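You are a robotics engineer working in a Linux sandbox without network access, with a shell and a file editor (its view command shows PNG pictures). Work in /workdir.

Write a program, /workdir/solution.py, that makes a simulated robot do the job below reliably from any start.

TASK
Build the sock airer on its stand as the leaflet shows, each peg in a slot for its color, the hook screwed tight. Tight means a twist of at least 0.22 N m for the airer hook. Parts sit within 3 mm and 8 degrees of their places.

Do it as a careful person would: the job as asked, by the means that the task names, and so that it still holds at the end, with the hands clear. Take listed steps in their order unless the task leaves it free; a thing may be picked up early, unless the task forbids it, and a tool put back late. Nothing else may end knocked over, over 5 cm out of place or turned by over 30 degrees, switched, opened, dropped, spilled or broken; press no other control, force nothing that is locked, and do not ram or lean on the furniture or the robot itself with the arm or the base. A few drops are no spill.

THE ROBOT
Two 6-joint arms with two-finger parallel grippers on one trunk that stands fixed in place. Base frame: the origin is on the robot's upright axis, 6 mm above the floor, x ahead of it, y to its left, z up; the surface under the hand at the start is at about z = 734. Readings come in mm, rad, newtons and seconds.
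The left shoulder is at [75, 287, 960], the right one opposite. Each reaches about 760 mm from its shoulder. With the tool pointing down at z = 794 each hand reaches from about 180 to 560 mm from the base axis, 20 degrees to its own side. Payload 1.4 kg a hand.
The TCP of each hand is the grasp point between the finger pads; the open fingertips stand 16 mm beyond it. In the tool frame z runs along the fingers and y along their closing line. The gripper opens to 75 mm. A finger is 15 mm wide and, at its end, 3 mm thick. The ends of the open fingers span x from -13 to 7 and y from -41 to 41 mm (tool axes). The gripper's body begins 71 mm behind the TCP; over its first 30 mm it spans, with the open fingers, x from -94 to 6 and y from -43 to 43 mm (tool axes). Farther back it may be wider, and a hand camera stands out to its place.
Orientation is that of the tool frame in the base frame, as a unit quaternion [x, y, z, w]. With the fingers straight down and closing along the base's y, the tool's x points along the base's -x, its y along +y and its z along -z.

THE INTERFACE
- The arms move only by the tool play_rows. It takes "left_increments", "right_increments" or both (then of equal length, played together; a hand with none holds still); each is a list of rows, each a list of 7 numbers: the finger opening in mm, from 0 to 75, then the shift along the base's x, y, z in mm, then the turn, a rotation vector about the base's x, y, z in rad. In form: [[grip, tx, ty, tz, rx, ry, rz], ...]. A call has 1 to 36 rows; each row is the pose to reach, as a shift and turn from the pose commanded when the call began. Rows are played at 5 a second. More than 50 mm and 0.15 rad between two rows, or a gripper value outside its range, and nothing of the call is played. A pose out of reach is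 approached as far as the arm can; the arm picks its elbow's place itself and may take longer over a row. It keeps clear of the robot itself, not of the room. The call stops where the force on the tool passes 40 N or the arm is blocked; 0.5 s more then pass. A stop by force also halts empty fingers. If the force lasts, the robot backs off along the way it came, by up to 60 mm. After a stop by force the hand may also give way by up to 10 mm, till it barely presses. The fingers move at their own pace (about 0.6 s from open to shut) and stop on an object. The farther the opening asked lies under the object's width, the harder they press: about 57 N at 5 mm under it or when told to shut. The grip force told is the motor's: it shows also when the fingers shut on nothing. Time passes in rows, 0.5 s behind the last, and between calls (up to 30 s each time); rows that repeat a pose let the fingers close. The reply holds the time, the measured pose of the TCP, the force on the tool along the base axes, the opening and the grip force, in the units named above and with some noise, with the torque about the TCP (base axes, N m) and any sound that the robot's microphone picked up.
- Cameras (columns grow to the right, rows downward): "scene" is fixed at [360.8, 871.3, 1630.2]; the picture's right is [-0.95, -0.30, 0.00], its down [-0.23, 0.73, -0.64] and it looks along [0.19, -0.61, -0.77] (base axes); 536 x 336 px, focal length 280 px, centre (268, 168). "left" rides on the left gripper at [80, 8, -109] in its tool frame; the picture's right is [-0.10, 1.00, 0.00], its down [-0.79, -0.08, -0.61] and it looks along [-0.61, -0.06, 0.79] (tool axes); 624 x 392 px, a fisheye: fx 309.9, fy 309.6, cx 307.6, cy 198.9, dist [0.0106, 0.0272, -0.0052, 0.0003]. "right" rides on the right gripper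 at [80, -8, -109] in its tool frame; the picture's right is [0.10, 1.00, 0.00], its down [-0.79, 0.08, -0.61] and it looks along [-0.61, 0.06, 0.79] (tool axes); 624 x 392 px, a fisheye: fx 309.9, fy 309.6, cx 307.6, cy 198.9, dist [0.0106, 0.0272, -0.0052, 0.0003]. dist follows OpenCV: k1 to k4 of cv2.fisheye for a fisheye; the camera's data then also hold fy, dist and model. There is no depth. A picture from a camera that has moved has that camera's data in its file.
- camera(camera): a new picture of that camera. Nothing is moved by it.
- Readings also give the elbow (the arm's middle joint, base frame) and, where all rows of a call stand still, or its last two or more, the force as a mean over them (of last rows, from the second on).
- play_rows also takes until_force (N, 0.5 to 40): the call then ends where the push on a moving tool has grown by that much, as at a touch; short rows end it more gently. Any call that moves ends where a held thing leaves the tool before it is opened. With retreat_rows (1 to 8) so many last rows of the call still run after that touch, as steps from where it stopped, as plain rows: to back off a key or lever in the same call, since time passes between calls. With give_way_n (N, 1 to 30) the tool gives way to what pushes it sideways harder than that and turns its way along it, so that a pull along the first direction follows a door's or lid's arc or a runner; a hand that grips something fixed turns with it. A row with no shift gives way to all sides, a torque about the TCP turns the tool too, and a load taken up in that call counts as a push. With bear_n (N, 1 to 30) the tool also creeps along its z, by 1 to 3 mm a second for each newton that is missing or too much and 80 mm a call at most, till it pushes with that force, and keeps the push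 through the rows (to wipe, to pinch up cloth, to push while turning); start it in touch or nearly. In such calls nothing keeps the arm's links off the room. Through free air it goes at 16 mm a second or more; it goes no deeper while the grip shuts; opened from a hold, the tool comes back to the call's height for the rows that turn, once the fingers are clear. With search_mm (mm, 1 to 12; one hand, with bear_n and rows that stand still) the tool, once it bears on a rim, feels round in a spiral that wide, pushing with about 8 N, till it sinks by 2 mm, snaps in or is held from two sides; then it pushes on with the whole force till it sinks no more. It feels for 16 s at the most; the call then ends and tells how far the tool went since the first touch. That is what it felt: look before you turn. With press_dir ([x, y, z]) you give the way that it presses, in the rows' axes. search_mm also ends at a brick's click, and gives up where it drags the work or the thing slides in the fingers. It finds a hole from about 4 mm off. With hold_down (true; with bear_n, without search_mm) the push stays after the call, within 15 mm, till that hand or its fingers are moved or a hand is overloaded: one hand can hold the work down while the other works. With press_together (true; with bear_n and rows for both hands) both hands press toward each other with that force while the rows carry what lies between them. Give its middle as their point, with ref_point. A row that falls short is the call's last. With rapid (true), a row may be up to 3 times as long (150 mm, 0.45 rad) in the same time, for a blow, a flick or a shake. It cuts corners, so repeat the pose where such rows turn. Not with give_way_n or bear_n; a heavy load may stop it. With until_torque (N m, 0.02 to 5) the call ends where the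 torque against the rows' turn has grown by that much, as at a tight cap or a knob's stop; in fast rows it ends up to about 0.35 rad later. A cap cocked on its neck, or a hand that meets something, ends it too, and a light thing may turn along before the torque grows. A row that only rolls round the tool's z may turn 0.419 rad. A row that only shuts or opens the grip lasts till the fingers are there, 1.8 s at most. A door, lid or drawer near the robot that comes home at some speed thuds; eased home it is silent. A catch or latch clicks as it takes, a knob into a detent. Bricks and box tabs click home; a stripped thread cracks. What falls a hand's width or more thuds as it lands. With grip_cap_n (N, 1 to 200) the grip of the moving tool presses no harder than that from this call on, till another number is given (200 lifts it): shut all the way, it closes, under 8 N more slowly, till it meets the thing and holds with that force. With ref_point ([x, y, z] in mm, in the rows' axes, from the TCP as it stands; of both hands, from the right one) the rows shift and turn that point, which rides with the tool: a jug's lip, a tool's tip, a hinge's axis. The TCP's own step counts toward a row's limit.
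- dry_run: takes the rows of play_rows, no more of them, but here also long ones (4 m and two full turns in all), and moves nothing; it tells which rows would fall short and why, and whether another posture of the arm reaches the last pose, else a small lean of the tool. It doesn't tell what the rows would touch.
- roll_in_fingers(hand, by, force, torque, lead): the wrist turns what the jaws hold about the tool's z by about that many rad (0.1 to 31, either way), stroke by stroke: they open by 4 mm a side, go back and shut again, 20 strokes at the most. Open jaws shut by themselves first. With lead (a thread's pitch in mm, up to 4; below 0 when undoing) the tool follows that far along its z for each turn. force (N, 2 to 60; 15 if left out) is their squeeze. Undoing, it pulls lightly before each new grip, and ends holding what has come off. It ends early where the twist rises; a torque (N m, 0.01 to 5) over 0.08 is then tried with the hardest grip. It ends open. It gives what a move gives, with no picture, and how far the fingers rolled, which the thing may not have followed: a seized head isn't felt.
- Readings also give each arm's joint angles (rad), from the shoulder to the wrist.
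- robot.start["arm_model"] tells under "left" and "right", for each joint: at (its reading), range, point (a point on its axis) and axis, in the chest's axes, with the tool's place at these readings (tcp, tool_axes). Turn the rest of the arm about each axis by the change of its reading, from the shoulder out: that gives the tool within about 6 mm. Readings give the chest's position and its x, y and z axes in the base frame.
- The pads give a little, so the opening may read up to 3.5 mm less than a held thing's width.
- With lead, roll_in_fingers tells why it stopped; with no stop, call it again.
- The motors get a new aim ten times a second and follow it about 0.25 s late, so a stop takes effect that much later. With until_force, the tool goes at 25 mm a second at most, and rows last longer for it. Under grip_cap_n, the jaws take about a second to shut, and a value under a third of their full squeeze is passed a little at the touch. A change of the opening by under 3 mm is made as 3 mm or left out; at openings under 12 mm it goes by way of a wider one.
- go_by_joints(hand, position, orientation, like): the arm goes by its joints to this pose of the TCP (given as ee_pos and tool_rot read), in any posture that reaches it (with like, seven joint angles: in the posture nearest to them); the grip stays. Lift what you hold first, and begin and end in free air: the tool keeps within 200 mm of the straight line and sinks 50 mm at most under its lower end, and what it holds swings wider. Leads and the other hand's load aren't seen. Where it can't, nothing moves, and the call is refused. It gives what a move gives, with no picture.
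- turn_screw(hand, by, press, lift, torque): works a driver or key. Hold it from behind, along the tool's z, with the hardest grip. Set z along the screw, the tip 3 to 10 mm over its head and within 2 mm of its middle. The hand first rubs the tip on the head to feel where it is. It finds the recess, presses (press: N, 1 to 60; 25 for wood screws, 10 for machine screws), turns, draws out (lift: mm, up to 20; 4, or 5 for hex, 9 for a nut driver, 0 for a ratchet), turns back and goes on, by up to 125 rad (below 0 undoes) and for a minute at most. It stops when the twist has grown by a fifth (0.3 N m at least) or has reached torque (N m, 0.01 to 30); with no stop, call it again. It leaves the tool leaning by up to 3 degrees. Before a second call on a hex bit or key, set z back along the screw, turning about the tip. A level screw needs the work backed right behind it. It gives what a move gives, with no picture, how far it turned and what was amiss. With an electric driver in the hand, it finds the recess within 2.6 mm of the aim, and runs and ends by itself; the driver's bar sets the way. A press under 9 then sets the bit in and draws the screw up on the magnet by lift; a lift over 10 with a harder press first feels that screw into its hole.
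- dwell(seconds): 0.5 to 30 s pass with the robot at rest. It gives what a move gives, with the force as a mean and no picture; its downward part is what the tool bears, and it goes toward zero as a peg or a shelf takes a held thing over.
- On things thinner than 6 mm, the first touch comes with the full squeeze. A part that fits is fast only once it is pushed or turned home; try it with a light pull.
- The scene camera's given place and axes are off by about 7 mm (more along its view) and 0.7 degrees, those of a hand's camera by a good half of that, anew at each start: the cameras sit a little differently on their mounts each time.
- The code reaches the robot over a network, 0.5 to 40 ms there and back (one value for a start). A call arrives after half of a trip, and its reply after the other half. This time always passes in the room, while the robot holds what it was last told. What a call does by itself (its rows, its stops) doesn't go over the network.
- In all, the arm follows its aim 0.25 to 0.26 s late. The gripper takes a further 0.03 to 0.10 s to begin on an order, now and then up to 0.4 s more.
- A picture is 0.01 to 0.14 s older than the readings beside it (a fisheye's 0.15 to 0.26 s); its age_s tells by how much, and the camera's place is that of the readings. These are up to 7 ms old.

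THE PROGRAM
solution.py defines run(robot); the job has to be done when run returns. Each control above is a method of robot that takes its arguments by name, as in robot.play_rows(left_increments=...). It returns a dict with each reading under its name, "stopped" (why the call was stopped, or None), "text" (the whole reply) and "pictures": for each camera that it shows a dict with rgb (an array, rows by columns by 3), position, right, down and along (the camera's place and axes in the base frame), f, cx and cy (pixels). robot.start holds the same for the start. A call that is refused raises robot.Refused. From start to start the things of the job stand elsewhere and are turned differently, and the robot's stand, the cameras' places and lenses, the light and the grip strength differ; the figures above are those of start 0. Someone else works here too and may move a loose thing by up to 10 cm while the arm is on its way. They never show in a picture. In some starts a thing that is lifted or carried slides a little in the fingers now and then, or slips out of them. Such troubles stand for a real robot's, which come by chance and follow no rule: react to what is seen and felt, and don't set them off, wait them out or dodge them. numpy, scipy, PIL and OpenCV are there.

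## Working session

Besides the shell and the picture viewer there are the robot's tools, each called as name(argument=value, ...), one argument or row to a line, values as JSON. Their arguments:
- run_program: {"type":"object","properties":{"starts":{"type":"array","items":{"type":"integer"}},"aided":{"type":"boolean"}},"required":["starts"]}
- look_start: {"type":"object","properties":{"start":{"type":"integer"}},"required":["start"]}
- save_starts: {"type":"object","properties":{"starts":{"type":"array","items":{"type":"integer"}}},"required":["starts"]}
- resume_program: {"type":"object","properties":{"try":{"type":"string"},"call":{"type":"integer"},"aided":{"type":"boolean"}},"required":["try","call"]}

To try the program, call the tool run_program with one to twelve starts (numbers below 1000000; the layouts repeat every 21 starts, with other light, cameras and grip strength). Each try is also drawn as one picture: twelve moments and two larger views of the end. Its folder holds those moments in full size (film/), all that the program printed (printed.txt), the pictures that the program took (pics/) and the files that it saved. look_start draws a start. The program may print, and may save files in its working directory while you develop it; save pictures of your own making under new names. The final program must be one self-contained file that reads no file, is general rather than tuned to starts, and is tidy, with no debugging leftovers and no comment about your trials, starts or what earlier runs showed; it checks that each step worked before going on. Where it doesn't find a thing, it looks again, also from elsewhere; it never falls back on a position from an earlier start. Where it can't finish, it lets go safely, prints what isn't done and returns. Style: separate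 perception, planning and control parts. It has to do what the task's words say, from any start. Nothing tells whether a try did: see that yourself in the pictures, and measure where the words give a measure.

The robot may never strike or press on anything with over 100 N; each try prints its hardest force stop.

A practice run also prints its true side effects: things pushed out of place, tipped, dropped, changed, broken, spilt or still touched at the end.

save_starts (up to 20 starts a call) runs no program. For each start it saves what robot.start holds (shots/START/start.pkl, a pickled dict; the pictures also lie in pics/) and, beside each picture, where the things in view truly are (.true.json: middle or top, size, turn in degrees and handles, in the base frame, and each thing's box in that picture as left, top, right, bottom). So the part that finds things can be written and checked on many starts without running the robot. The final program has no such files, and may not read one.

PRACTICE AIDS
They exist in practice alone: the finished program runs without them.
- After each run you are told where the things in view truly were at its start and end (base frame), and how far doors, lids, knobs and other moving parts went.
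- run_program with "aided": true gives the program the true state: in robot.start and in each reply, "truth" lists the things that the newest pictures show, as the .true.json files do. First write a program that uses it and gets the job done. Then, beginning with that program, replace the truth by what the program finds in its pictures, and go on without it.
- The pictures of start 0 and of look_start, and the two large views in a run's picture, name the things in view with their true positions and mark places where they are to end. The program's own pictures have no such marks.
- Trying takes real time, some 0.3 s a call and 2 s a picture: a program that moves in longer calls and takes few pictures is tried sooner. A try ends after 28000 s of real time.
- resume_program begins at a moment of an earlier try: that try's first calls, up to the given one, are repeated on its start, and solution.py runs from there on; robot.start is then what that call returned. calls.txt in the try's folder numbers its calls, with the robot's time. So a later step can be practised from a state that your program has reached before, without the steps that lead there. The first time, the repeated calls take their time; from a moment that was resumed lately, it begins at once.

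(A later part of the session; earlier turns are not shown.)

```bash
cd /workdir && cat src/d_pictures.py src/e_world.py
```

```text
# =============================================================================
# Perception 1: pictures, and the edges in them that a model of the scene predicts.
# =============================================================================

# Colours of top faces against a white table, by material.
COLOURS = np.array([(1.0, 1.0, 1.0), (0.98, 0.84, 0.52), (0.56, 0.37, 0.24), (0.40, 0.41, 0.47), (0.7, 0.7, 0.7),
                    (1.0, 0.88, 0.33), (0.26, 0.45, 0.80), (0.76, 0.22, 0.18), (0.36, 0.68, 0.43)])
GAMMA = 1.7
SIDE_SHADE = 0.68
LIGHTNESS_WEIGHT = 0.55


def features(rgb):
    """Log lightness, yellowness and redness."""
    r, g, b = np.moveaxis(np.maximum(rgb, 0) + 0.05, -1, 0)
    return np.stack([LIGHTNESS_WEIGHT * np.log((r + g + b) / 3), np.log((r + g) / (2 * b)), np.log(r / g)], -1)


class Lens:
    def __init__(self, data):
        self.f = np.array([data['f'], data.get('fy', data['f'])])
        self.centre = np.array([data['cx'], data['cy']])
        self.k = np.array(data['dist'])
        self.size = np.array(data['rgb'].shape[1::-1])

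    def bend(self, t):
        k, t2 = self.k, t * t
        return (t * (1 + t2 * (k[0] + t2 * (k[1] + t2 * (k[2] + t2 * k[3])))),
                1 + t2 * (3 * k[0] + t2 * (5 * k[1] + t2 * (7 * k[2] + 9 * t2 * k[3]))))

    def project(self, p):
        r = np.hypot(p[..., 0], p[..., 1]) + 1e-9
        return self.centre + self.f * p[..., :2] * (self.bend(np.arctan2(r, p[..., 2]))[0] / r)[..., None]

    def jacobian(self, p):
        """Pixels per mm along the camera's axes: (n, 2, 3)."""
        return np.stack([self.project(p + 0.05 * e) - self.project(p - 0.05 * e) for e in np.eye(3)], -1) * 10

    def rays(self, uv):
        xy = (np.asarray(uv, float) - self.centre) / self.f
        r = np.linalg.norm(xy, axis=-1) + 1e-9
        t = r.copy()
        for _ in range(5):
            value, slope = self.bend(t)
            t = t - (value - r) / slope
        return np.concatenate([xy * (np.sin(t) / r)[..., None], np.cos(t)[..., None]], -1)


def cast(solids, origin, rays):
    """First hits of rays on (shape, pose, scale) solids: distance, material, how far the face looks up."""
    depth = np.full(len(rays), np.inf)
    material = np.full(len(rays), TABLE)
    up = np.ones(len(rays))
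    for shape, t, scale in solids:
        o = (origin - t[:3, 3]) @ t[:3, :3] / scale
        d = rays @ t[:3, :3] / scale + 1e-12
        a, b = (shape.low - o) / d, (shape.high - o) / d
        near = np.flatnonzero(np.maximum(np.minimum(a, b).max(1), 0) < np.maximum(a, b).min(1))
        if not len(near):
            continue
        normals = shape.planes[..., :3]
        rate = np.einsum('skc,nc->nsk', normals, d[near]) + 1e-12
        crossing = -(normals @ o + shape.planes[..., 3]) / rate
        entries = np.where(rate < 0, crossing, -np.inf)
        enter = entries.max(2)
        enter[(enter > np.where(rate > 0, crossing, np.inf).min(2)) | (enter < 0)] = np.inf
        rows, piece = np.arange(len(near)), enter.argmin(1)
        closer = enter[rows, piece] < depth[near]
        rows, piece, near = rows[closer], piece[closer], near[closer]
        depth[near], material[near] = enter[rows, piece], shape.material[piece]
        up[near] = np.abs(normals[piece, entries[rows, piece].argmax(1)] @ t[2, :3])
    return depth, material, up


@dataclass
class Edges:
    """Edge samples of one body in one picture. Point and tangent are in the body's frame."""
    point: np.ndarray
    tangent: np.ndarray
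    pixel: np.ndarray
    normal: np.ndarray
    rounding: np.ndarray
    contrast: np.ndarray

    def pick(self, keep):
        return Edges(*(values[keep] for values in vars(self).values()))


class Picture:
    def __init__(self, data, mount, gap):
        self.lens = Lens(data)
        rgb = data['rgb'].astype(np.float32)
        self.mask_gripper(mount, gap)
        some = rgb[::4, ::4][self.free[::4, ::4]]
        paleness = some.min(1)
        low, high = np.percentile(paleness, (65, 95))
        self.rgb = rgb / np.median(some[(paleness >= low) & (paleness <= high)], axis=0).astype(np.float32)
        self.light = self.rgb ** GAMMA
        self.features = features(cv2.GaussianBlur(self.rgb, (0, 0), 0.6)).astype(np.float32)

    def mask_gripper(self, mount, gap, margin=2):
        width, height = self.lens.size
        hidden = np.zeros((height, width), np.uint8)
        rail = self.lens.project(apply(inv(mount), np.linspace((8, -64, -59), (8, 64, -59), 12)))
        outlines = [self.lens.project(apply(inv(mount), finger_outline(side, gap))) for side in (-1, 1)]
        for outline in outlines + [np.r_[rail, [(rail[-1, 0], height), (rail[0, 0], height)]]]:
            cv2.fillPoly(hidden, [outline.round().astype(np.int32)], 1)
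        v, u = np.mgrid[:height, :width]
        in_lens = np.hypot(u - self.lens.centre[0], v - self.lens.centre[1]) < 1.12 * self.lens.f[0]
        self.free = in_lens & (cv2.dilate(hidden, np.ones((2 * margin + 1,) * 2, np.uint8)) == 0)

    def is_free(self, uv):
        inside = np.all((uv > 2) & (uv < self.lens.size - 3), axis=-1)
        u, v = np.moveaxis(np.where(inside[..., None], uv, 0).round().astype(int), -1, 0)
        return inside & self.free[v, u]

    @staticmethod
    def sample(image, uv):
        return cv2.remap(image, uv.astype(np.float32), None, cv2.INTER_LINEAR, borderMode=cv2.BORDER_REPLICATE)

    def predict_edges(self, camera, solid, solids):
        """The edges of a body that show from this camera pose, with the contrast to expect across them."""
        shape, t, scale = solid
        e = shape.edges
        to_camera = inv(camera) @ t
        p = apply(to_camera, e[:, :3] * scale)
        tangent, face_a, face_b = (e[:, k:k + 3] @ to_camera[:3, :3].T for k in (3, 6, 9))
        view = unit(p)
        front_a, front_b = -(face_a * view).sum(1), -(face_b * view).sum(1)
        is_hole, radius = e[:, 12] < 0, np.maximum(e[:, 12], 0)
        crease = (front_a > 0) & (front_b > 0)
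        keep = np.where(is_hole, front_a > 0.25, np.maximum(front_a, front_b) > 0.02) & ~(crease & (radius > 0))
        keep &= (view[:, 2] > 0.3) & (np.abs((tangent * view).sum(1)) < 0.97) & self.is_free(self.lens.project(p))
        index = np.flatnonzero(keep)
        p, tangent, face_a, face_b, view, is_hole, radius = (
            v[index] for v in (p, tangent, face_a, face_b, view, is_hole, radius))
        across = unit(np.cross(tangent, view))
        across *= np.where((across * (face_a + face_b)).sum(1) < 0, -1, 1)[:, None]
        jacobian = self.lens.jacobian(p)
        along = unit(np.einsum('nij,nj->ni', jacobian, tangent))
        normal = np.c_[-along[:, 1], along[:, 0]]
        gain = np.einsum('ni,nij,nj->n', normal, jacobian, across)
        normal *= np.sign(gain)[:, None]
        rounding = np.abs(gain) * radius * scale
        pixel = self.lens.project(p) + normal * rounding[:, None]

        distance = np.linalg.norm(p, axis=1)
        offsets = np.stack([-1.6 - 0.5 * rounding, 1.6 + 0.5 * rounding, 0 * rounding - 0.05], 1)
        rays = self.lens.rays(pixel[:, None] + offsets[..., None] * normal[:, None]).reshape(-1, 3)
        depth, material, up = (v.reshape(-1, 3) for v in cast(solids, camera[:3, 3], rays @ camera[:3, :3].T))
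        colour = COLOURS[material[:, :2]] * (SIDE_SHADE + (1 - SIDE_SHADE) * up[:, :2])[..., None]
        contrast = features(colour[:, 1]) - features(colour[:, 0])
        inward = np.sign(np.einsum('ni,nij,nj->n', normal, jacobian, face_b))
        contrast[is_hole] = np.outer(inward[is_hole], (-0.4, 0, 0))
        seen = (depth[:, 2] > distance - 2.5 - 3 * radius) & (depth[:, :2].min(1) > distance - 14)
        seen &= (material[:, :2] != STEEL).all(1) & (material[:, :2] == e[index, 13:14]).any(1)
        seen &= np.linalg.norm(contrast, axis=1) > 0.1
        return Edges(e[index, :3], e[index, 3:6], pixel, normal, rounding, contrast).pick(seen)

    def find_edges(self, edges, reach):
        """Moves each predicted edge onto the best step of the expected kind within `reach` pixels."""
        if not len(edges.point):
            return edges
        steps = np.arange(-2 * int(reach + 3.5), 2 * int(reach + 3.5) + 1) / 2
        uv = edges.pixel[:, None] + steps[:, None] * edges.normal[:, None]
        size = np.linalg.norm(edges.contrast, axis=1)
        profile = np.einsum('nkc,nc->nk', self.sample(self.features, uv), edges.contrast / size[:, None])
        rise = np.zeros_like(profile)
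        rise[:, 2:-2] = (profile[:, 4:] - profile[:, :-4]) / size[:, None]
        peak = (rise >= np.roll(rise, 1, 1)) & (rise > np.roll(rise, -1, 1)) & (rise > 0.22) & (np.abs(steps) <= reach)
        score = np.where(peak & self.is_free(uv), np.minimum(rise, 0.8) * np.exp(-0.7 * (steps / reach) ** 2), 0)
        best = score.argmax(1)
        found = score.max(1) > 0
        edges, offset = edges.pick(found), steps[best[found]]
        if not len(offset):
            return edges
        near = np.arange(-4, 5) / 2
        for _ in range(2):
            rgb = self.sample(self.light, edges.pixel[:, None] + (offset[:, None] + near)[..., None] * edges.normal[:, None])
            step = rgb[:, -2:].mean(1) - rgb[:, :2].mean(1)
            slope = np.maximum(np.einsum('nkc,nc->nk', np.diff(rgb, axis=1), step), 0) ** 2 + 1e-12
            offset = offset + slope @ (near[1:] - 0.25) / slope.sum(1)
        edges.pixel = edges.pixel + offset[:, None] * edges.normal
        return edges


# =============================================================================
# Perception 2: one Kalman filter over the arms' errors, the kit's scale and every body's pose.
# =============================================================================

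PIXEL_SIGMA = 0.5
FULL_WEIGHT_EDGES = 40


def sigmas(x, y, z, roll, pitch, yaw):
    return np.array([x, y, z, roll * DEG, pitch * DEG, yaw * DEG])


@dataclass(eq=False)
class Body:
    """A thing whose pose is kept relative to its parent: the table (None), another body or an arm."""
    name: str
    shape: Shape
    block: slice
    parent: object = None
    local: np.ndarray = None
    sigma: np.ndarray = None

    @property
    def root(self):
        return self.parent.root if isinstance(self.parent, Body) else self


@dataclass
class Posture:
    """What an arm reads, and the way each joint last went."""
    q: np.ndarray
    last_way: np.ndarray
    gap: float


@dataclass
class View:
    arm: Arm
    posture: Posture
    picture: Picture
    support: dict = field(default_factory=dict)


class World:
    SCALE, HEIGHT = 2 * len(ERROR_SIGMA), 2 * len(ERROR_SIGMA) + 1

    def __init__(self, start, table_guess):
        n = len(ERROR_SIGMA)
        self.arms = {side: Arm(start, side) for side in HANDS}
        self.blocks = {self.arms[side]: slice(k * n, (k + 1) * n) for k, side in enumerate(HANDS)}
        self.postures, self.last_seen_from = {}, {}
        self.bodies = []
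        self.sigma = np.r_[ERROR_SIGMA, ERROR_SIGMA, 0.06, 10.0]
        self.cov = np.diag(self.sigma ** 2)
        self.set_state(np.r_[np.zeros(2 * n), 1.0, table_guess])

    def set_state(self, x):
        self.x = x
        self.scale, self.table = x[self.SCALE], x[self.HEIGHT]
        for arm, block in self.blocks.items():
            arm.errors = x[block]

    # ----- bodies

    def declare(self, name, shape):
        """A body that has no place yet."""
        body = Body(name, shape, slice(len(self.x), len(self.x) + 6))
        self.set_state(np.r_[self.x, np.zeros(6)])
        self.cov = np.pad(self.cov, (0, 6))
        return body

    def attach(self, body, parent, local, sigma):
        """Gives a body a new place, forgetting what was known of the old one."""
        body.parent, body.local, body.sigma = parent, np.array(local), sigma
        self.cov[body.block] = 0
        self.cov[:, body.block] = 0
        self.loosen(body, sigma)
        if body not in self.bodies:
            self.bodies.append(body)

    def loosen(self, body, sigma):
        self.cov[body.block, body.block] += np.diag(sigma ** 2)

    def lose(self, body):
        if body in self.bodies:
            self.bodies.remove(body)

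    def local_pose(self, body):
        d = self.x[body.block]
        return body.local @ pose(d[:3], rot(d[3:]))

    def sized(self, t):
        return pose(t[:3, 3] * self.scale, t[:3, :3])

    def tool(self, arm):
        posture = self.postures[arm]
        return arm.true_tool(posture.q, posture.last_way)

    def pose_of(self, body):
        return self.placed(body.parent, self.local_pose(body))

    def local_to(self, parent, t):
        """A pose in the world as one relative to a parent."""
        if parent is None:
            return shifted(t, -Z * self.table)
        if isinstance(parent, Arm):
            return inv(self.tool(parent)) @ t
        t = inv(self.pose_of(parent)) @ t
        return pose(t[:3, 3] / self.scale, t[:3, :3])

    def placed(self, parent, local):
        if parent is None:
            return shifted(local, Z * self.table)
        if isinstance(parent, Arm):
            return self.tool(parent) @ local
        return self.pose_of(parent) @ self.sized(local)

    def solid(self, body):
        return body.shape, self.pose_of(body), self.scale

    def camera(self, view):
        return view.arm.true_tool(view.posture.q, view.posture.last_way) @ view.arm.mount()

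    # ----- how things move with the state: rows are a twist about the world's origin, and growth

    @staticmethod
    def twist_at(point):
        return np.block([[np.eye(3), skew(point)], [np.zeros((3, 3)), np.eye(3)]])

    def arm_motion(self, arm, posture, with_mount):
        def place(errors):
            t = arm.true_tool(posture.q, posture.last_way, errors)
            return t @ arm.mount(errors) if with_mount else t

        here = place(arm.errors)
        steps = place(arm.errors + 1e-5 * np.eye(len(ERROR_SIGMA)))
        spin = steps[:, :3, :3] @ here[:3, :3].T
        motion = np.zeros((7, len(self.x)))
        motion[:6, self.blocks[arm]] = self.twist_at(here[:3, 3]) @ np.c_[
            steps[:, :3, 3] - here[:3, 3], spin[:, 2, 1], spin[:, 0, 2], spin[:, 1, 0]].T * 1e5
        return motion

    def body_motion(self, body, tool_motions):
        t = self.pose_of(body)
        if isinstance(body.parent, Body):
            motion = self.body_motion(body.parent, tool_motions)
        else:
            motion = np.zeros((7, len(self.x)))
            if body.parent is None:
                motion[2, self.HEIGHT] = 1
            else:
                if body.parent not in tool_motions:
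                    tool_motions[body.parent] = self.arm_motion(body.parent, self.postures[body.parent], False)
                motion += tool_motions[body.parent]
            motion[:3, self.SCALE], motion[6, self.SCALE] = -t[:3, 3] / self.scale, 1 / self.scale
        motion[:6, body.block] = self.twist_at(t[:3, 3]) @ np.kron(np.eye(2), t[:3, :3])
        return motion

    def relative_motions(self, view, bodies):
        camera, tools = self.arm_motion(view.arm, view.posture, True), {}
        return {body: self.body_motion(body, tools) - camera for body in bodies}

    # ----- measuring

    def arrive(self, view):
        """What an arm's error model doesn't explain changes as the arm goes elsewhere."""
        before = self.last_seen_from.get(view.arm)
        self.last_seen_from[view.arm] = view.posture.q
        if before is not None:
            distance = norm(view.posture.q - before)
            kept = math.exp(-distance / 0.6 - min(0.08, 40 * distance))
            block = np.arange(len(self.x))[self.blocks[view.arm]][DRIFT]
            self.x[block] *= kept
            self.cov[block] *= kept
            self.cov[:, block] *= kept
            self.cov[block, block] += (1 - kept ** 2) * ERROR_SIGMA[DRIFT] ** 2

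    def doubt(self, arm):
        """Allows for an error of the arm that its model doesn't foresee."""
        block = np.arange(len(self.x))[self.blocks[arm]][DRIFT]
        self.cov[block, block] += 30 * ERROR_SIGMA[DRIFT] ** 2

    def uncertainty(self, arm, q):
        """How far the tool may be from where it is thought to be in this posture."""
        motion = self.twist_at(-arm.fk(q)[:3, 3]) @ self.arm_motion(arm, Posture(q, 0, 0), False)[:6]
        return math.sqrt(np.trace(motion[:3] @ self.cov @ motion[:3].T))

    def residuals(self, view, body, edges):
        """How far found edges lie from the model's, and how that goes with the body's motion."""
        camera, lens = self.camera(view), view.picture.lens
        points = apply(self.pose_of(body), edges.point * self.scale)
        seen = apply(inv(camera), points)
        miss = ((edges.pixel - lens.project(seen)) * edges.normal).sum(1) - edges.rounding
        gain = np.einsum('ni,nij->nj', edges.normal, lens.jacobian(seen)) @ camera[:3, :3].T
        return miss, np.c_[gain, np.cross(points, gain), (points * gain).sum(1)]

    def solve(self, view, matches, prior, spreads):
        """Moves the state to the best fit of prior and edges; returns the information in the edges."""
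        motions = self.relative_motions(view, matches)
        information = np.zeros_like(self.cov)
        for spread in spreads:
            information, pull = np.zeros_like(self.cov), np.zeros(len(self.x))
            for body, edges in matches.items():
                miss, gain = self.residuals(view, body, edges)
                weight = 1 / (1 + (miss / (2 * spread)) ** 2) ** 2
                weight *= min(1, FULL_WEIGHT_EDGES / (weight.sum() + 1e-9)) / spread ** 2
                used = np.flatnonzero(np.any(motions[body], axis=0))
                rows = gain @ motions[body][:, used]
                information[np.ix_(used, used)] += rows.T @ (rows * weight[:, None])
                pull[used] += rows.T @ (weight * miss)
            self.move_to_best(prior, information, pull)
        return information

    def move_to_best(self, prior, information, pull):
        pull = pull + information @ (self.x - prior)
        self.set_state(prior + self.cov @ np.linalg.solve(np.eye(len(prior)) + information @ self.cov, pull))

    def commit(self, information):
        cov = np.linalg.solve(np.eye(len(self.x)) + self.cov @ information, self.cov)
        self.cov = (cov + cov.T) / 2
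        for body in self.bodies:
            body.local = self.local_pose(body)
            self.x[body.block] = 0

    def fit_points(self, view, body, points, pixels, spread):
        """Fits points of a body, in its own frame, to where they show."""
        n, prior = len(points), self.x.copy()
        edges = Edges(np.tile(points, (2, 1)), np.zeros((2 * n, 3)), np.tile(pixels, (2, 1)), np.repeat(np.eye(2), n, 0),
                      np.zeros(2 * n), np.zeros((2 * n, 3)))
        for factor in (30, 8, 2, 1):
            information = self.solve(view, {body: edges}, prior, [factor * spread])
        self.commit(information)

    def fit_fingers(self, view):
        """Finds how the camera sits on the gripper from the outline of the open fingers."""
        picture, arm, prior = view.picture, view.arm, self.x.copy()
        outlines = [finger_outline(side, view.posture.gap)[4:-11] for side in (-1, 1)]
        points = np.concatenate([(outline[1:] + outline[:-1]) / 2 for outline in outlines])
        steps = np.concatenate([side * np.diff(outline, axis=0) for side, outline in zip((-1, 1), outlines)])
        block = np.arange(len(prior))[self.blocks[arm]][MOUNT]
        picture.free = np.ones_like(picture.free)
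        for reach in (20, 12, 6, 3, 2):
            mount = arm.mount()
            pixel = picture.lens.project(apply(inv(mount), points))
            along = unit(picture.lens.project(apply(inv(mount), points + 0.1 * steps)) - pixel)
            edges = picture.find_edges(Edges(points, steps, pixel, along[:, ::-1] * (1, -1), np.zeros(len(points)),
                                             np.tile((0.6, 0, 0), (len(points), 1))), reach)
            seen = apply(inv(mount), edges.point)
            miss = ((edges.pixel - picture.lens.project(seen)) * edges.normal).sum(1)
            gain = -np.einsum('ni,nij->nj', edges.normal, picture.lens.jacobian(seen)) @ mount[:3, :3].T
            rows = np.zeros((len(miss), len(prior)))
            rows[:, block] = np.c_[gain, np.cross(edges.point - mount[:3, 3], gain)]
            weight = 0.2 / (1 + (miss / (reach / 2)) ** 2) ** 2
            information = rows.T @ (rows * weight[:, None])
            self.move_to_best(prior, information, rows.T @ (weight * miss))
        self.commit(information)
        picture.mask_gripper(arm.mount(), view.posture.gap)

    def fit(self, view, bodies=None, reaches=(7, 3.5, 2)):
        """Fits the model's edges to a picture. A body that doesn't show as expected is left out."""
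        bodies = list(self.bodies if bodies is None else bodies)
        prior, picture = self.x.copy(), view.picture
        while True:
            for reach in reaches:
                camera, solids = self.camera(view), {body: self.solid(body) for body in self.bodies}
                expected = {body: picture.predict_edges(camera, solids[body], solids.values()) for body in bodies}
                expected = {body: edges for body, edges in expected.items() if len(edges.point) >= 6}
                matches = {body: picture.find_edges(edges, reach) for body, edges in expected.items()}
                information = self.solve(view, matches, prior, [max(PIXEL_SIGMA, reach / k) for k in (2.5, 4, 7)])
            for body, edges in matches.items():
                view.support[body] = Support.of(expected[body], edges.pick(np.abs(self.residuals(view, body, edges)[0]) < 1.2))
            bodies = [body for body in matches if view.support[body].share > 0.4]
            if len(bodies) == len(matches):
                return self.commit(information)
            self.set_state(prior.copy())

    def save(self):
        return self.x.copy(), self.cov.copy(), [(body, body.parent, body.local) for body in self.bodies]

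    def restore(self, saved):
        x, cov, places = saved
        self.set_state(x.copy())
        self.cov = cov.copy()
        self.bodies = [body for body, _, _ in places]
        for body, parent, local in places:
            body.parent, body.local = parent, local

    def start_over(self):
        """Keeps the estimates as starting values but forgets how sure they were."""
        sigma = np.r_[self.sigma, np.zeros(len(self.x) - len(self.sigma))]
        for body in self.bodies:
            sigma[body.block] = body.sigma
        self.cov = np.diag(sigma ** 2)

    def anchor(self, body):
        """Pins the frame to the table and to a body that doesn't move."""
        information = np.zeros_like(self.cov)
        for k, sigma in ((self.HEIGHT, 0.01), (body.block.start, 0.01), (body.block.start + 1, 0.01), (body.block.start + 5, 1e-4)):
            information[k, k] = sigma ** -2
        self.commit(information)


@dataclass
class Support:
    """How many edges of a body should show in a picture, and what share of them does; also for its crosswise edges alone."""
    count: int = 0
    share: float = 0.0
    cross_count: int = 0
    cross_share: float = 0.0

    @staticmethod
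    def of(expected, found):
        cross, cross_found = (int((np.abs(edges.tangent[:, 0]) < 0.7).sum()) for edges in (expected, found))
        return Support(len(expected.point), len(found.point) / len(expected.point), cross, cross_found / max(cross, 1))

    @staticmethod
    def pooled(supports):
        count, cross = sum(s.count for s in supports), sum(s.cross_count for s in supports)
        return Support(count, sum(s.count * s.share for s in supports) / max(count, 1),
                       cross, sum(s.cross_count * s.cross_share for s in supports) / max(cross, 1))

    @property
    def good(self):
        return self.share > 0.55 and (self.cross_share > 0.45 or self.cross_count < 5)
```

```bash
cd /workdir && cat src/f_detect.py src/g_space.py
```

```text
# =============================================================================
# Perception 3: finding things of which nothing is known yet.
# =============================================================================

def colour_masks(picture):
    _, yellowness, redness = np.moveaxis(picture.features, -1, 0)
    bright = picture.rgb.max(2) > 0.25
    masks = {YELLOW: (yellowness > 0.3) & (redness < 0.25) & (redness > -0.08),
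             BLUE: (yellowness < -0.27) & (redness < -0.12),
             RED: redness > 0.42,
             GREEN: (redness < -0.25) & (yellowness > -0.15)}
    return {colour: mask & picture.free & (bright | (colour == GREEN)) for colour, mask in masks.items()}


def blobs(picture, camera, height, colours, sizes, usable=True):
    """Patches of a colour whose size, at this height, is within the given range: colour, pixel, place."""
    found, masks = [], colour_masks(picture)
    for colour in colours:
        mask = cv2.morphologyEx((masks[colour] & usable).astype(np.uint8), cv2.MORPH_OPEN, np.ones((3, 3), np.uint8))
        _, _, stats, centres = cv2.connectedComponentsWithStats(mask)
        for area, pixel in zip(stats[1:, 4], centres[1:]):
            ray = camera[:3, :3] @ picture.lens.rays(pixel)
            distance = (height - camera[2, 3]) / min(ray[2], -1e-3)
            if area >= 15 and sizes[0] < math.sqrt(area) * distance / picture.lens.f[0] < sizes[1]:
                found.append((colour, pixel, camera[:3, 3] + distance * ray))
    return found


def find_rack(picture, camera, table):
    """Matches the pattern of peg caps. Returns the rack's pose on the table, cap centres in its frame, and their pixels."""
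    caps = np.array([slot + Z * CAP[2] / 2 for slot, _ in RACK_SLOTS])
    found = blobs(picture, camera, table + caps[0, 2], PEGS, (12, 32))
    if len(found) < 7:
        return None
    model, seen = caps[:, 0] + 1j * caps[:, 1], np.array([complex(*place[:2]) for _, _, place in found])
    alike = np.array([colour for _, colour in RACK_SLOTS])[:, None] == [colour for colour, _, _ in found]
    best = (6, None)
    for (a, i), (b, j) in itertools.combinations(np.argwhere(alike), 2):
        if not 0 < abs(model[a] - model[b]) < 120:
            continue
        turn = (seen[i] - seen[j]) / (model[a] - model[b])
        if 0.75 < abs(turn) < 1.35:
            origin = seen[i] - turn * model[a]
            distance = np.where(alike, np.abs((origin + turn * model)[:, None] - seen), np.inf)
            score = np.maximum(0, 1 - (distance.min(1) / 22) ** 2).sum()
            if score > best[0]:
                best = score, (origin, turn, distance)
    if best[1] is None:
        return None
    origin, turn, distance = best[1]
    matched = distance.min(1) < 18
    pixels = np.array([pixel for _, pixel, _ in found])[distance.argmin(1)]
    return flat_pose((origin.real, origin.imag, 0), np.angle(turn)), caps[matched], pixels[matched]


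def material_odds(picture):
    """For each pixel, how much it looks like table, wood, the brown strip, the dark stand or the green knob."""
    lightness, yellowness, redness = np.moveaxis(picture.features, -1, 0)

    def within(value, low, high, soft):
        return np.clip(np.minimum(value - low, high - value) / soft + 0.5, 0, 1)

    return {TABLE: within(lightness, -0.2, 1, 0.1) * within(yellowness, -0.13, 0.13, 0.08) * within(redness, -0.07, 0.07, 0.04),
            WOOD: within(lightness, -0.42, 1, 0.1) * within(yellowness, 0.2, 1.2, 0.1) * within(redness, 0.03, 0.27, 0.05),
            BROWN: within(lightness, -0.9, -0.2, 0.1) * within(yellowness, 0.15, 1.2, 0.1) * within(redness, 0.2, 0.7, 0.08),
            DARK: within(lightness, -2, -0.3, 0.1) * within(yellowness, -0.3, 0.12, 0.08) * within(redness, -0.14, 0.1, 0.05),
            GREEN: within(yellowness, -0.15, 0.8, 0.1) * within(redness, -1.2, -0.22, 0.1)}


def silhouette(picture, camera, solids, skip=None):
    covered = np.zeros(picture.free.shape, np.uint8)
    for shape, t, scale in solids:
        for piece, material in zip(shape.pieces, shape.material):
            if material == skip:
                continue
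            points = apply(inv(camera) @ t, scale * (piece if len(piece) > 8 else (piece[:, None] + piece).reshape(-1, 3) / 2))
            if points[:, 2].min() > 0:
                cv2.fillConvexPoly(covered, cv2.convexHull((8 * picture.lens.project(points)).round().astype(np.int32)), 1, shift=3)
    return covered


@dataclass
class Sight:
    """A picture, where it was taken from, and its pixels that no known thing covers."""
    picture: Picture
    camera: np.ndarray
    usable: np.ndarray

    @staticmethod
    def of(world, view, without=()):
        camera = world.camera(view)
        covered = silhouette(view.picture, camera, [world.solid(body) for body in world.bodies if body not in without])
        return Sight(view.picture, camera, view.picture.free & (cv2.dilate(covered, np.ones((3, 3), np.uint8)) == 0))

    def pixels(self, points):
        return self.picture.lens.project(apply(inv(self.camera), points))

    def shows(self, points):
        uv = self.pixels(points)
        free = self.picture.is_free(uv)
        u, v = np.moveaxis(np.where(free[..., None], uv, 0).round().astype(int), -1, 0)
        return free & self.usable[v, u]

    def likeness(self, solids, colour):
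        """For each solid, how well its outline agrees with the patch of this colour that it lies on."""
        masks = [silhouette(self.picture, self.camera, [solid], STEEL) for solid in solids]
        x, y, w, h = cv2.boundingRect(np.bitwise_or.reduce(masks))
        window = np.s_[y:y + h, x:x + w]
        usable = self.usable[window]
        patch = colour_masks(self.picture)[colour][window] & usable
        masks = np.array([mask[window] > 0 for mask in masks]) & usable
        return ((masks & patch).sum((1, 2)) + 1) / ((masks | patch).sum((1, 2)) + 10)

    def wire_contrast(self, places, scale):
        """For each pose of the hook, how much a thin line stands out where its wire would be."""
        wire = scale * np.concatenate([np.linspace(a, b, 3, endpoint=False) for a, b in zip(WIRE[:-1], WIRE[1:])])
        points = np.array([apply(t, wire) for t in places])
        across = unit(np.cross(np.gradient(points, axis=1), points - self.camera[:3, 3]))
        left, a, b, c, right = (self.picture.sample(self.picture.features, self.pixels(points + d * across))
                                for d in (-4.5, -1.1, 0, 1.1, 4.5))
        contrast = np.mean([np.minimum(*(np.linalg.norm(v - side, axis=-1) for side in (left, right))) for v in (a, b, c)], 0)
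        contrast = np.clip(contrast - 0.7 * np.linalg.norm(left - right, axis=-1), 0, 0.1)
        return (np.sqrt(contrast) * self.shows(points)).mean(1)

    def hole_contrast(self, places, scale):
        """For each pose of the hook, whether the knob's hole shows dark where it should."""
        points = np.array([apply(t, scale * np.r_[ring(2, 0, 6), ring(9, 0, 6)]) for t in places])
        lightness = self.picture.sample(self.picture.features, self.pixels(points))[..., 0]
        facing = np.array([t[:3, 2] @ unit(t[:3, 3] - self.camera[:3, 3]) for t in places])
        darkness = np.median(lightness[:, 6:], axis=1) - lightness[:, :6].min(1)
        return np.clip(darkness - 0.12, -0.12, 0.12) * np.clip(3 * facing - 0.6, 0, 1)


def resting(shape, scale, r, xy):
    """The pose on the table with this attitude and with the first piece's middle over xy."""
    points = scale * np.vstack(shape.pieces) @ r.T
    return pose(np.r_[xy - (scale * r @ shape.pieces[0].mean(0))[:2], -points[:, 2].min()], r)


def lying(shape, roll):
    """The attitude in which a thing that is rolled so lies on its first piece and on its far end, which points along x."""
    way = np.sign(shape.pieces[-1][:, 2].mean() - shape.pieces[0][:, 2].mean())
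    r = turns(1, way * (90 + np.arange(20)) * DEG) @ rot(Z * roll)
    head, tail = ((np.vstack(pieces) @ r[:, 2].T).min(0) for pieces in (shape.pieces[:1], shape.pieces[1:]))
    return r[np.abs(head - tail).argmin()]


def settled(shape, scale, local):
    """The pose on the table that a thing falls into from one that is near it."""
    r = local[:3, :3]
    if shape.material[0] in (WOOD, BROWN) or r[2, 2] > 0.8:
        axis = r[:, np.abs(r[2]).argmax()]
        r = rot(unit(np.cross(axis, Z * np.sign(axis[2]))) * math.acos(min(1, abs(axis[2])))) @ r
    return resting(shape, scale, r, apply(local, scale * shape.pieces[0].mean(0))[:2])


def spots_of(sights, height, colour, sizes):
    """Places where the pictures agree on a patch of a colour, the best attested first; with each, the sights that show it best."""
    found = [(sight, place) for sight in sights for _, _, place in blobs(sight.picture, sight.camera, height, [colour], sizes, sight.usable)]

    def worth(entry):
        sight, place = entry
        away = sight.camera[:3, 3] - place
        return sight.shows(place + np.r_[ring(22, 0), ring(50, -8)]).mean() ** 2 * away[2] / norm(away) ** 2

    while found:
        places = np.array([place for _, place in found])
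        near = np.linalg.norm(places[:, None] - places, axis=2) < 14
        best = near[near.sum(1).argmax()]
        yield np.median(places[best], axis=0), sorted(itertools.compress(found, best), key=worth)[::-1][:4]
        found = list(itertools.compress(found, ~best))


def hook_poses(spot, witnesses, table, scale, most=4):
    """The likeliest poses on the table, with their scores, for a hook whose knob is at this spot."""
    attitudes = [np.eye(3)] + [lying(HOOK, roll * DEG) for roll in (-110, -70, 70, 110)]
    places = [resting(HOOK, scale, rot(Z * yaw * DEG) @ r, spot[:2]) for r in attitudes for yaw in range(0, 360, 6)]
    scores = 0
    for sight, place in witnesses:
        raised = [shifted(t, np.r_[(place - spot)[:2], table]) for t in places]
        scores += (sight.likeness([(HOOK, t, scale) for t in raised], GREEN) + 2 * sight.wire_contrast(raised, scale)
                   + sight.hole_contrast(raised, scale))
    axes = np.array(places)[:, :3, 2]
    for _ in range(most):
        k = scores.argmax()
        yield scores[k] / len(witnesses), places[k]
        scores[axes @ axes[k] > 0.85] = -np.inf


class TopView:
    """What the pictures show on a level plane, as maps of each material."""

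    CELL = 2.5

    def __init__(self, sights, height, low=(-350, -750), high=(1000, 1200)):
        self.corner = np.array(low, float)
        self.size = np.ceil((high - self.corner) / self.CELL).astype(int)
        self.xy = self.corner + self.CELL * np.dstack(np.indices(self.size))
        points = np.dstack([self.xy, np.full(self.size, height)]).astype(np.float32)
        self.weight = np.zeros(self.size, np.float32)
        totals = dict.fromkeys((TABLE, WOOD, BROWN, DARK, GREEN), 0)
        for sight in sights:
            picture, camera, usable = sight.picture, sight.camera, sight.usable
            seen = apply(inv(camera), points).astype(np.float32)
            uv = picture.lens.project(seen).astype(np.float32)
            distance = np.linalg.norm(seen, axis=-1)
            steepness = (camera[2, 3] - height) / distance
            weight = cv2.remap(usable.astype(np.float32), uv, None, cv2.INTER_NEAREST) * (steepness > 0.35)
            weight *= steepness ** 4 * (400 / np.maximum(distance, 200)) ** 2
            self.weight += weight
            for material, odds in material_odds(picture).items():
                totals[material] = totals[material] + weight * cv2.remap(odds, uv, None, cv2.INTER_LINEAR)
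        self.maps = {material: total / (self.weight + 1e-6) for material, total in totals.items()}
        self.maps[None] = np.maximum(self.maps[TABLE], 0.6 * (self.weight == 0))

    def cells(self, places):
        """Places are complex numbers: x + 1j * y."""
        return tuple(np.clip(((v - c) / self.CELL).round().astype(int), 0, n - 1)
                     for v, c, n in zip((places.real, places.imag), self.corner, self.size))

    def region(self, points):
        """The cells within the hull of these points."""
        outline = cv2.convexHull(np.stack(self.cells(points[:, :2] @ (1, 1j))[::-1], 1).astype(np.int32))
        return cv2.fillConvexPoly(np.zeros(self.size, np.uint8), outline, 1) > 0

    def footprint(self, shape, t, scale, margin=0.0):
        return self.region(apply(t, scale * (np.vstack(shape.pieces)[:, None] + ring(margin, 0, 6)).reshape(-1, 3)))

    def matches(self, material, length, width, most=4):
        """Poses on the table for a rectangle of this material with bare table around it, the likeliest first."""
        along, ends, sides = np.linspace(-1, 1, 14)[:, None] * (length / 2 - 5), np.array([[-1], [1]]), np.array([-1j, 1j])
        across = np.array([-1j, 0, 1j]) * (width / 2 - 5)
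        inside, beside = (along + sides * (width / 2 - 4)).ravel(), (along + sides * (width / 2 + 8)).ravel()
        tips, beyond = (ends * (length / 2 + d) + across for d in (-5, 6))

        def scores(centres, yaws):
            def mean(kind, points):
                return self.maps[kind][self.cells(centres[:, None] + np.exp(1j * yaws)[:, None] * points)].mean(1)

            return (mean(material, inside) ** 2 * mean(None, beside) * (0.5 + 0.5 * mean(None, beyond.ravel()))
                    * (0.3 + 0.7 * mean(material, tips[0]) * mean(material, tips[1])))

        window = int(2 * width / self.CELL)
        likely = (cv2.blur(self.maps[material], (5, 5)) > 0.45) & (cv2.blur(self.maps[None], (window, window)) > 0.2)
        centres = self.xy[::2, ::2][likely[::2, ::2]] @ (1, 1j)
        yaws = np.arange(0, 180, 2.5) * DEG
        table = np.array([scores(centres, np.full(len(centres), yaw)) for yaw in yaws])
        for _ in range(most):
            if table.max(initial=0) < 0.1:
                return
            k, i = np.unravel_index(table.argmax(), table.shape)
            table[np.outer(np.abs(wrap(yaws - yaws[k], math.pi)) < 0.3, np.abs(centres - centres[i]) < 0.8 * STRIP_WIDTH)] = 0
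            dx, dy, turn = grid(np.arange(-8, 9), np.arange(-8, 9), np.arange(-8, 9) * 0.4 * DEG)
            values = scores(centres[i] + dx + 1j * dy, yaws[k] + turn)
            dx, dy, turn = (np.average(v, weights=(values / values.max()) ** 30) for v in (dx, dy, turn))
            yield flat_pose((centres[i].real + dx, centres[i].imag + dy, 0), yaws[k] + turn)

    def cover_up(self, shape, t, scale):
        """Takes a thing that has been found off the maps."""
        covered = self.footprint(shape, t, scale, 7)
        for material, values in self.maps.items():
            values[covered] = 0.6 if material is None else 0
# =============================================================================
# Planning 1: free space, ways through it, and places to look from.
# =============================================================================

TRUNK = pose((-20, 0, 700)), np.array([150.0, 400.0, 230.0])
FAR = 60.0


def shape_balls(shape, scale):
    """Points along the edges of a shape's bounds, as balls."""
    points = []
    for lo, hi in shape.bounds:
        longest = np.argmax(hi - lo)
        points += itertools.product(*(np.linspace(lo[k], hi[k], 2 + int((hi[k] - lo[k]) / 14) * (k == longest)) for k in range(3)))
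    return np.c_[np.array(points) * scale, np.zeros(len(points))]


def carried(balls, t):
    return np.c_[apply(t, balls[:, :3]), balls[:, 3]]


class Space:
    """The table and boxes on it. Solids are (shape, pose, scale)."""

    def __init__(self, floor, solids, fixtures=(TRUNK,)):
        boxes = [*fixtures] + [(t @ pose(scale * (lo + hi) / 2), scale * (hi - lo) / 2)
                               for shape, t, scale in solids for lo, hi in shape.bounds]
        self.floor = floor
        self.frames, self.halves = np.array([inv(t) for t, _ in boxes]), np.array([half for _, half in boxes])

    def box_distances(self, points, near=slice(None)):
        frames = self.frames[near]
        local = (points @ frames[:, :3, :3].reshape(-1, 3).T).reshape(len(points), -1, 3) + frames[:, :3, 3]
        beyond = np.abs(local) - self.halves[near]
        return np.sqrt((np.maximum(beyond, 0) ** 2).sum(2)) + np.minimum(beyond.max(2), 0)

    def clearance(self, t, balls, floor=True):
        """The least distance of balls that ride with each pose from anything, up to FAR."""
        middle = (balls[:, :3].min(0) + balls[:, :3].max(0)) / 2
        size = (np.linalg.norm(balls[:, :3] - middle, axis=1) + balls[:, 3]).max()
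        result = []
        for one in np.reshape(t, (-1, 4, 4)):
            points = apply(one, balls[:, :3])
            lowest = (points[:, 2] - balls[:, 3]).min()
            least = min(FAR, lowest - self.floor if floor else FAR)
            near = self.box_distances(apply(one, middle[None]))[0] < size + FAR
            if near.any():
                least = min(least, (self.box_distances(points, near).min(1) - balls[:, 3]).min())
            result.append(least)
        return np.reshape(result, np.shape(t)[:-2])


def joint_line(arm, waypoints, length=32.0, turn=0.11):
    """Postures along straight lines in joint space, in steps of at most this length and turn; without the first."""
    path = []
    for a, b in zip(waypoints[:-1], waypoints[1:]):
        t = arm.fk(np.linspace(a, b, 9))
        spin = np.arccos(np.clip((np.einsum('nij,nij->n', t[1:, :3, :3], t[:-1, :3, :3]) - 1) / 2, -1, 1))
        steps = 8 * max(np.linalg.norm(np.diff(t[:, :3, 3], axis=0), axis=1).max() / length, spin.max() / turn)
        path.append(np.linspace(a, b, max(1, math.ceil(steps)) + 1)[1:])
    return np.concatenate(path)


def find_way(arm, start, goal, space, balls):
    """Waypoints from one posture to another that keep clear, by raising the arm as far as needed."""
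    ends = space.clearance(arm.true_tool(np.array([start, goal])), balls)
    places = arm.fk(np.array([start, goal]))[:, :3, 3]

    def raised(q, height, back):
        t = arm.fk(q)
        inward = unit((arm.foot - t[:3, 3]) * (1, 1, 0))
        for extra in range(0, 130, 10):
            via = arm.ik(shifted(t, Z * height + inward * (back + extra)))
            if via[2] > min(q[2], 0.55):
                break
        return np.clip(via, arm.low + 0.03, arm.high - 0.03)

    best = (-np.inf, None)
    for top, back in ((None, 0), (25, 0), (60, 0), (100, 20), (150, 40), (100, 110), (210, 60)):
        waypoints = [start, goal]
        if top is not None:
            waypoints[1:1] = [raised(q, places[:, 2].max() + top - place[2], back) for q, place in zip((start, goal), places)]
        path = joint_line(arm, waypoints, 16, 0.08)
        away = np.linalg.norm(arm.fk(path)[:, None, :3, 3] - places, axis=2)
        needed = np.minimum(24, (np.minimum(ends, 24) - 4 + 0.2 * away).min(1))
        spare = (space.clearance(arm.true_tool(path), balls) - needed).min()
        if spare > best[0]:
            best = spare, waypoints
        if spare >= 0:
            break
    return best[1] if best[0] > -10 else None


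def posture_at(arm, azimuth, radius, height, pitch, roll=0.0):
    """The posture with the tool leaning outward at this place; azimuth is toward the arm's own side."""
    heading = rot(Z * arm.sign * azimuth)
    t = pose(arm.foot + heading @ (radius, 0, height), heading @ rot(-Y * pitch) @ rot(Z * roll) @ DOWN)
    return np.clip(arm.ik(t), arm.low + 0.1, arm.high - 0.1)


def viewpoints(arm, lens, point, distance, roll=None, least_elbow=0.6):
    """Postures that show a point ahead of the fingers, the steepest and nearest first."""
    rolls = np.arange(-105, 106, 35) * DEG if roll is None else [roll]
    pitch, lean, spin, away = grid(np.arange(-10, 56, 8) * DEG, np.arange(-24, 25, 12) * DEG, rolls, distance * np.array([1, 1.15, 1.35, 1.6, 2]))
    heading = math.atan2(*(point - arm.foot)[1::-1])
    r = turns(2, heading) @ turns(1, -pitch) @ turns(0, lean) @ turns(2, spin) @ DOWN
    mount = arm.mount()
    sight = r @ (mount[:3, :3] @ lens.rays(lens.centre - (0, 0.27 * lens.f[1])))
    q = arm.readings_for(poses(point - sight * away[:, None] - r @ mount[:3, 3], r))
    cost = away / distance + 2.5 * (1 + sight[:, 2]) + 0.15 * np.abs(spin) + 0.3 * np.abs(lean)
    return q[[k for k in np.argsort(cost) if arm.slack(q[k]) > 0.1 and q[k, 2] > least_elbow]]
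```

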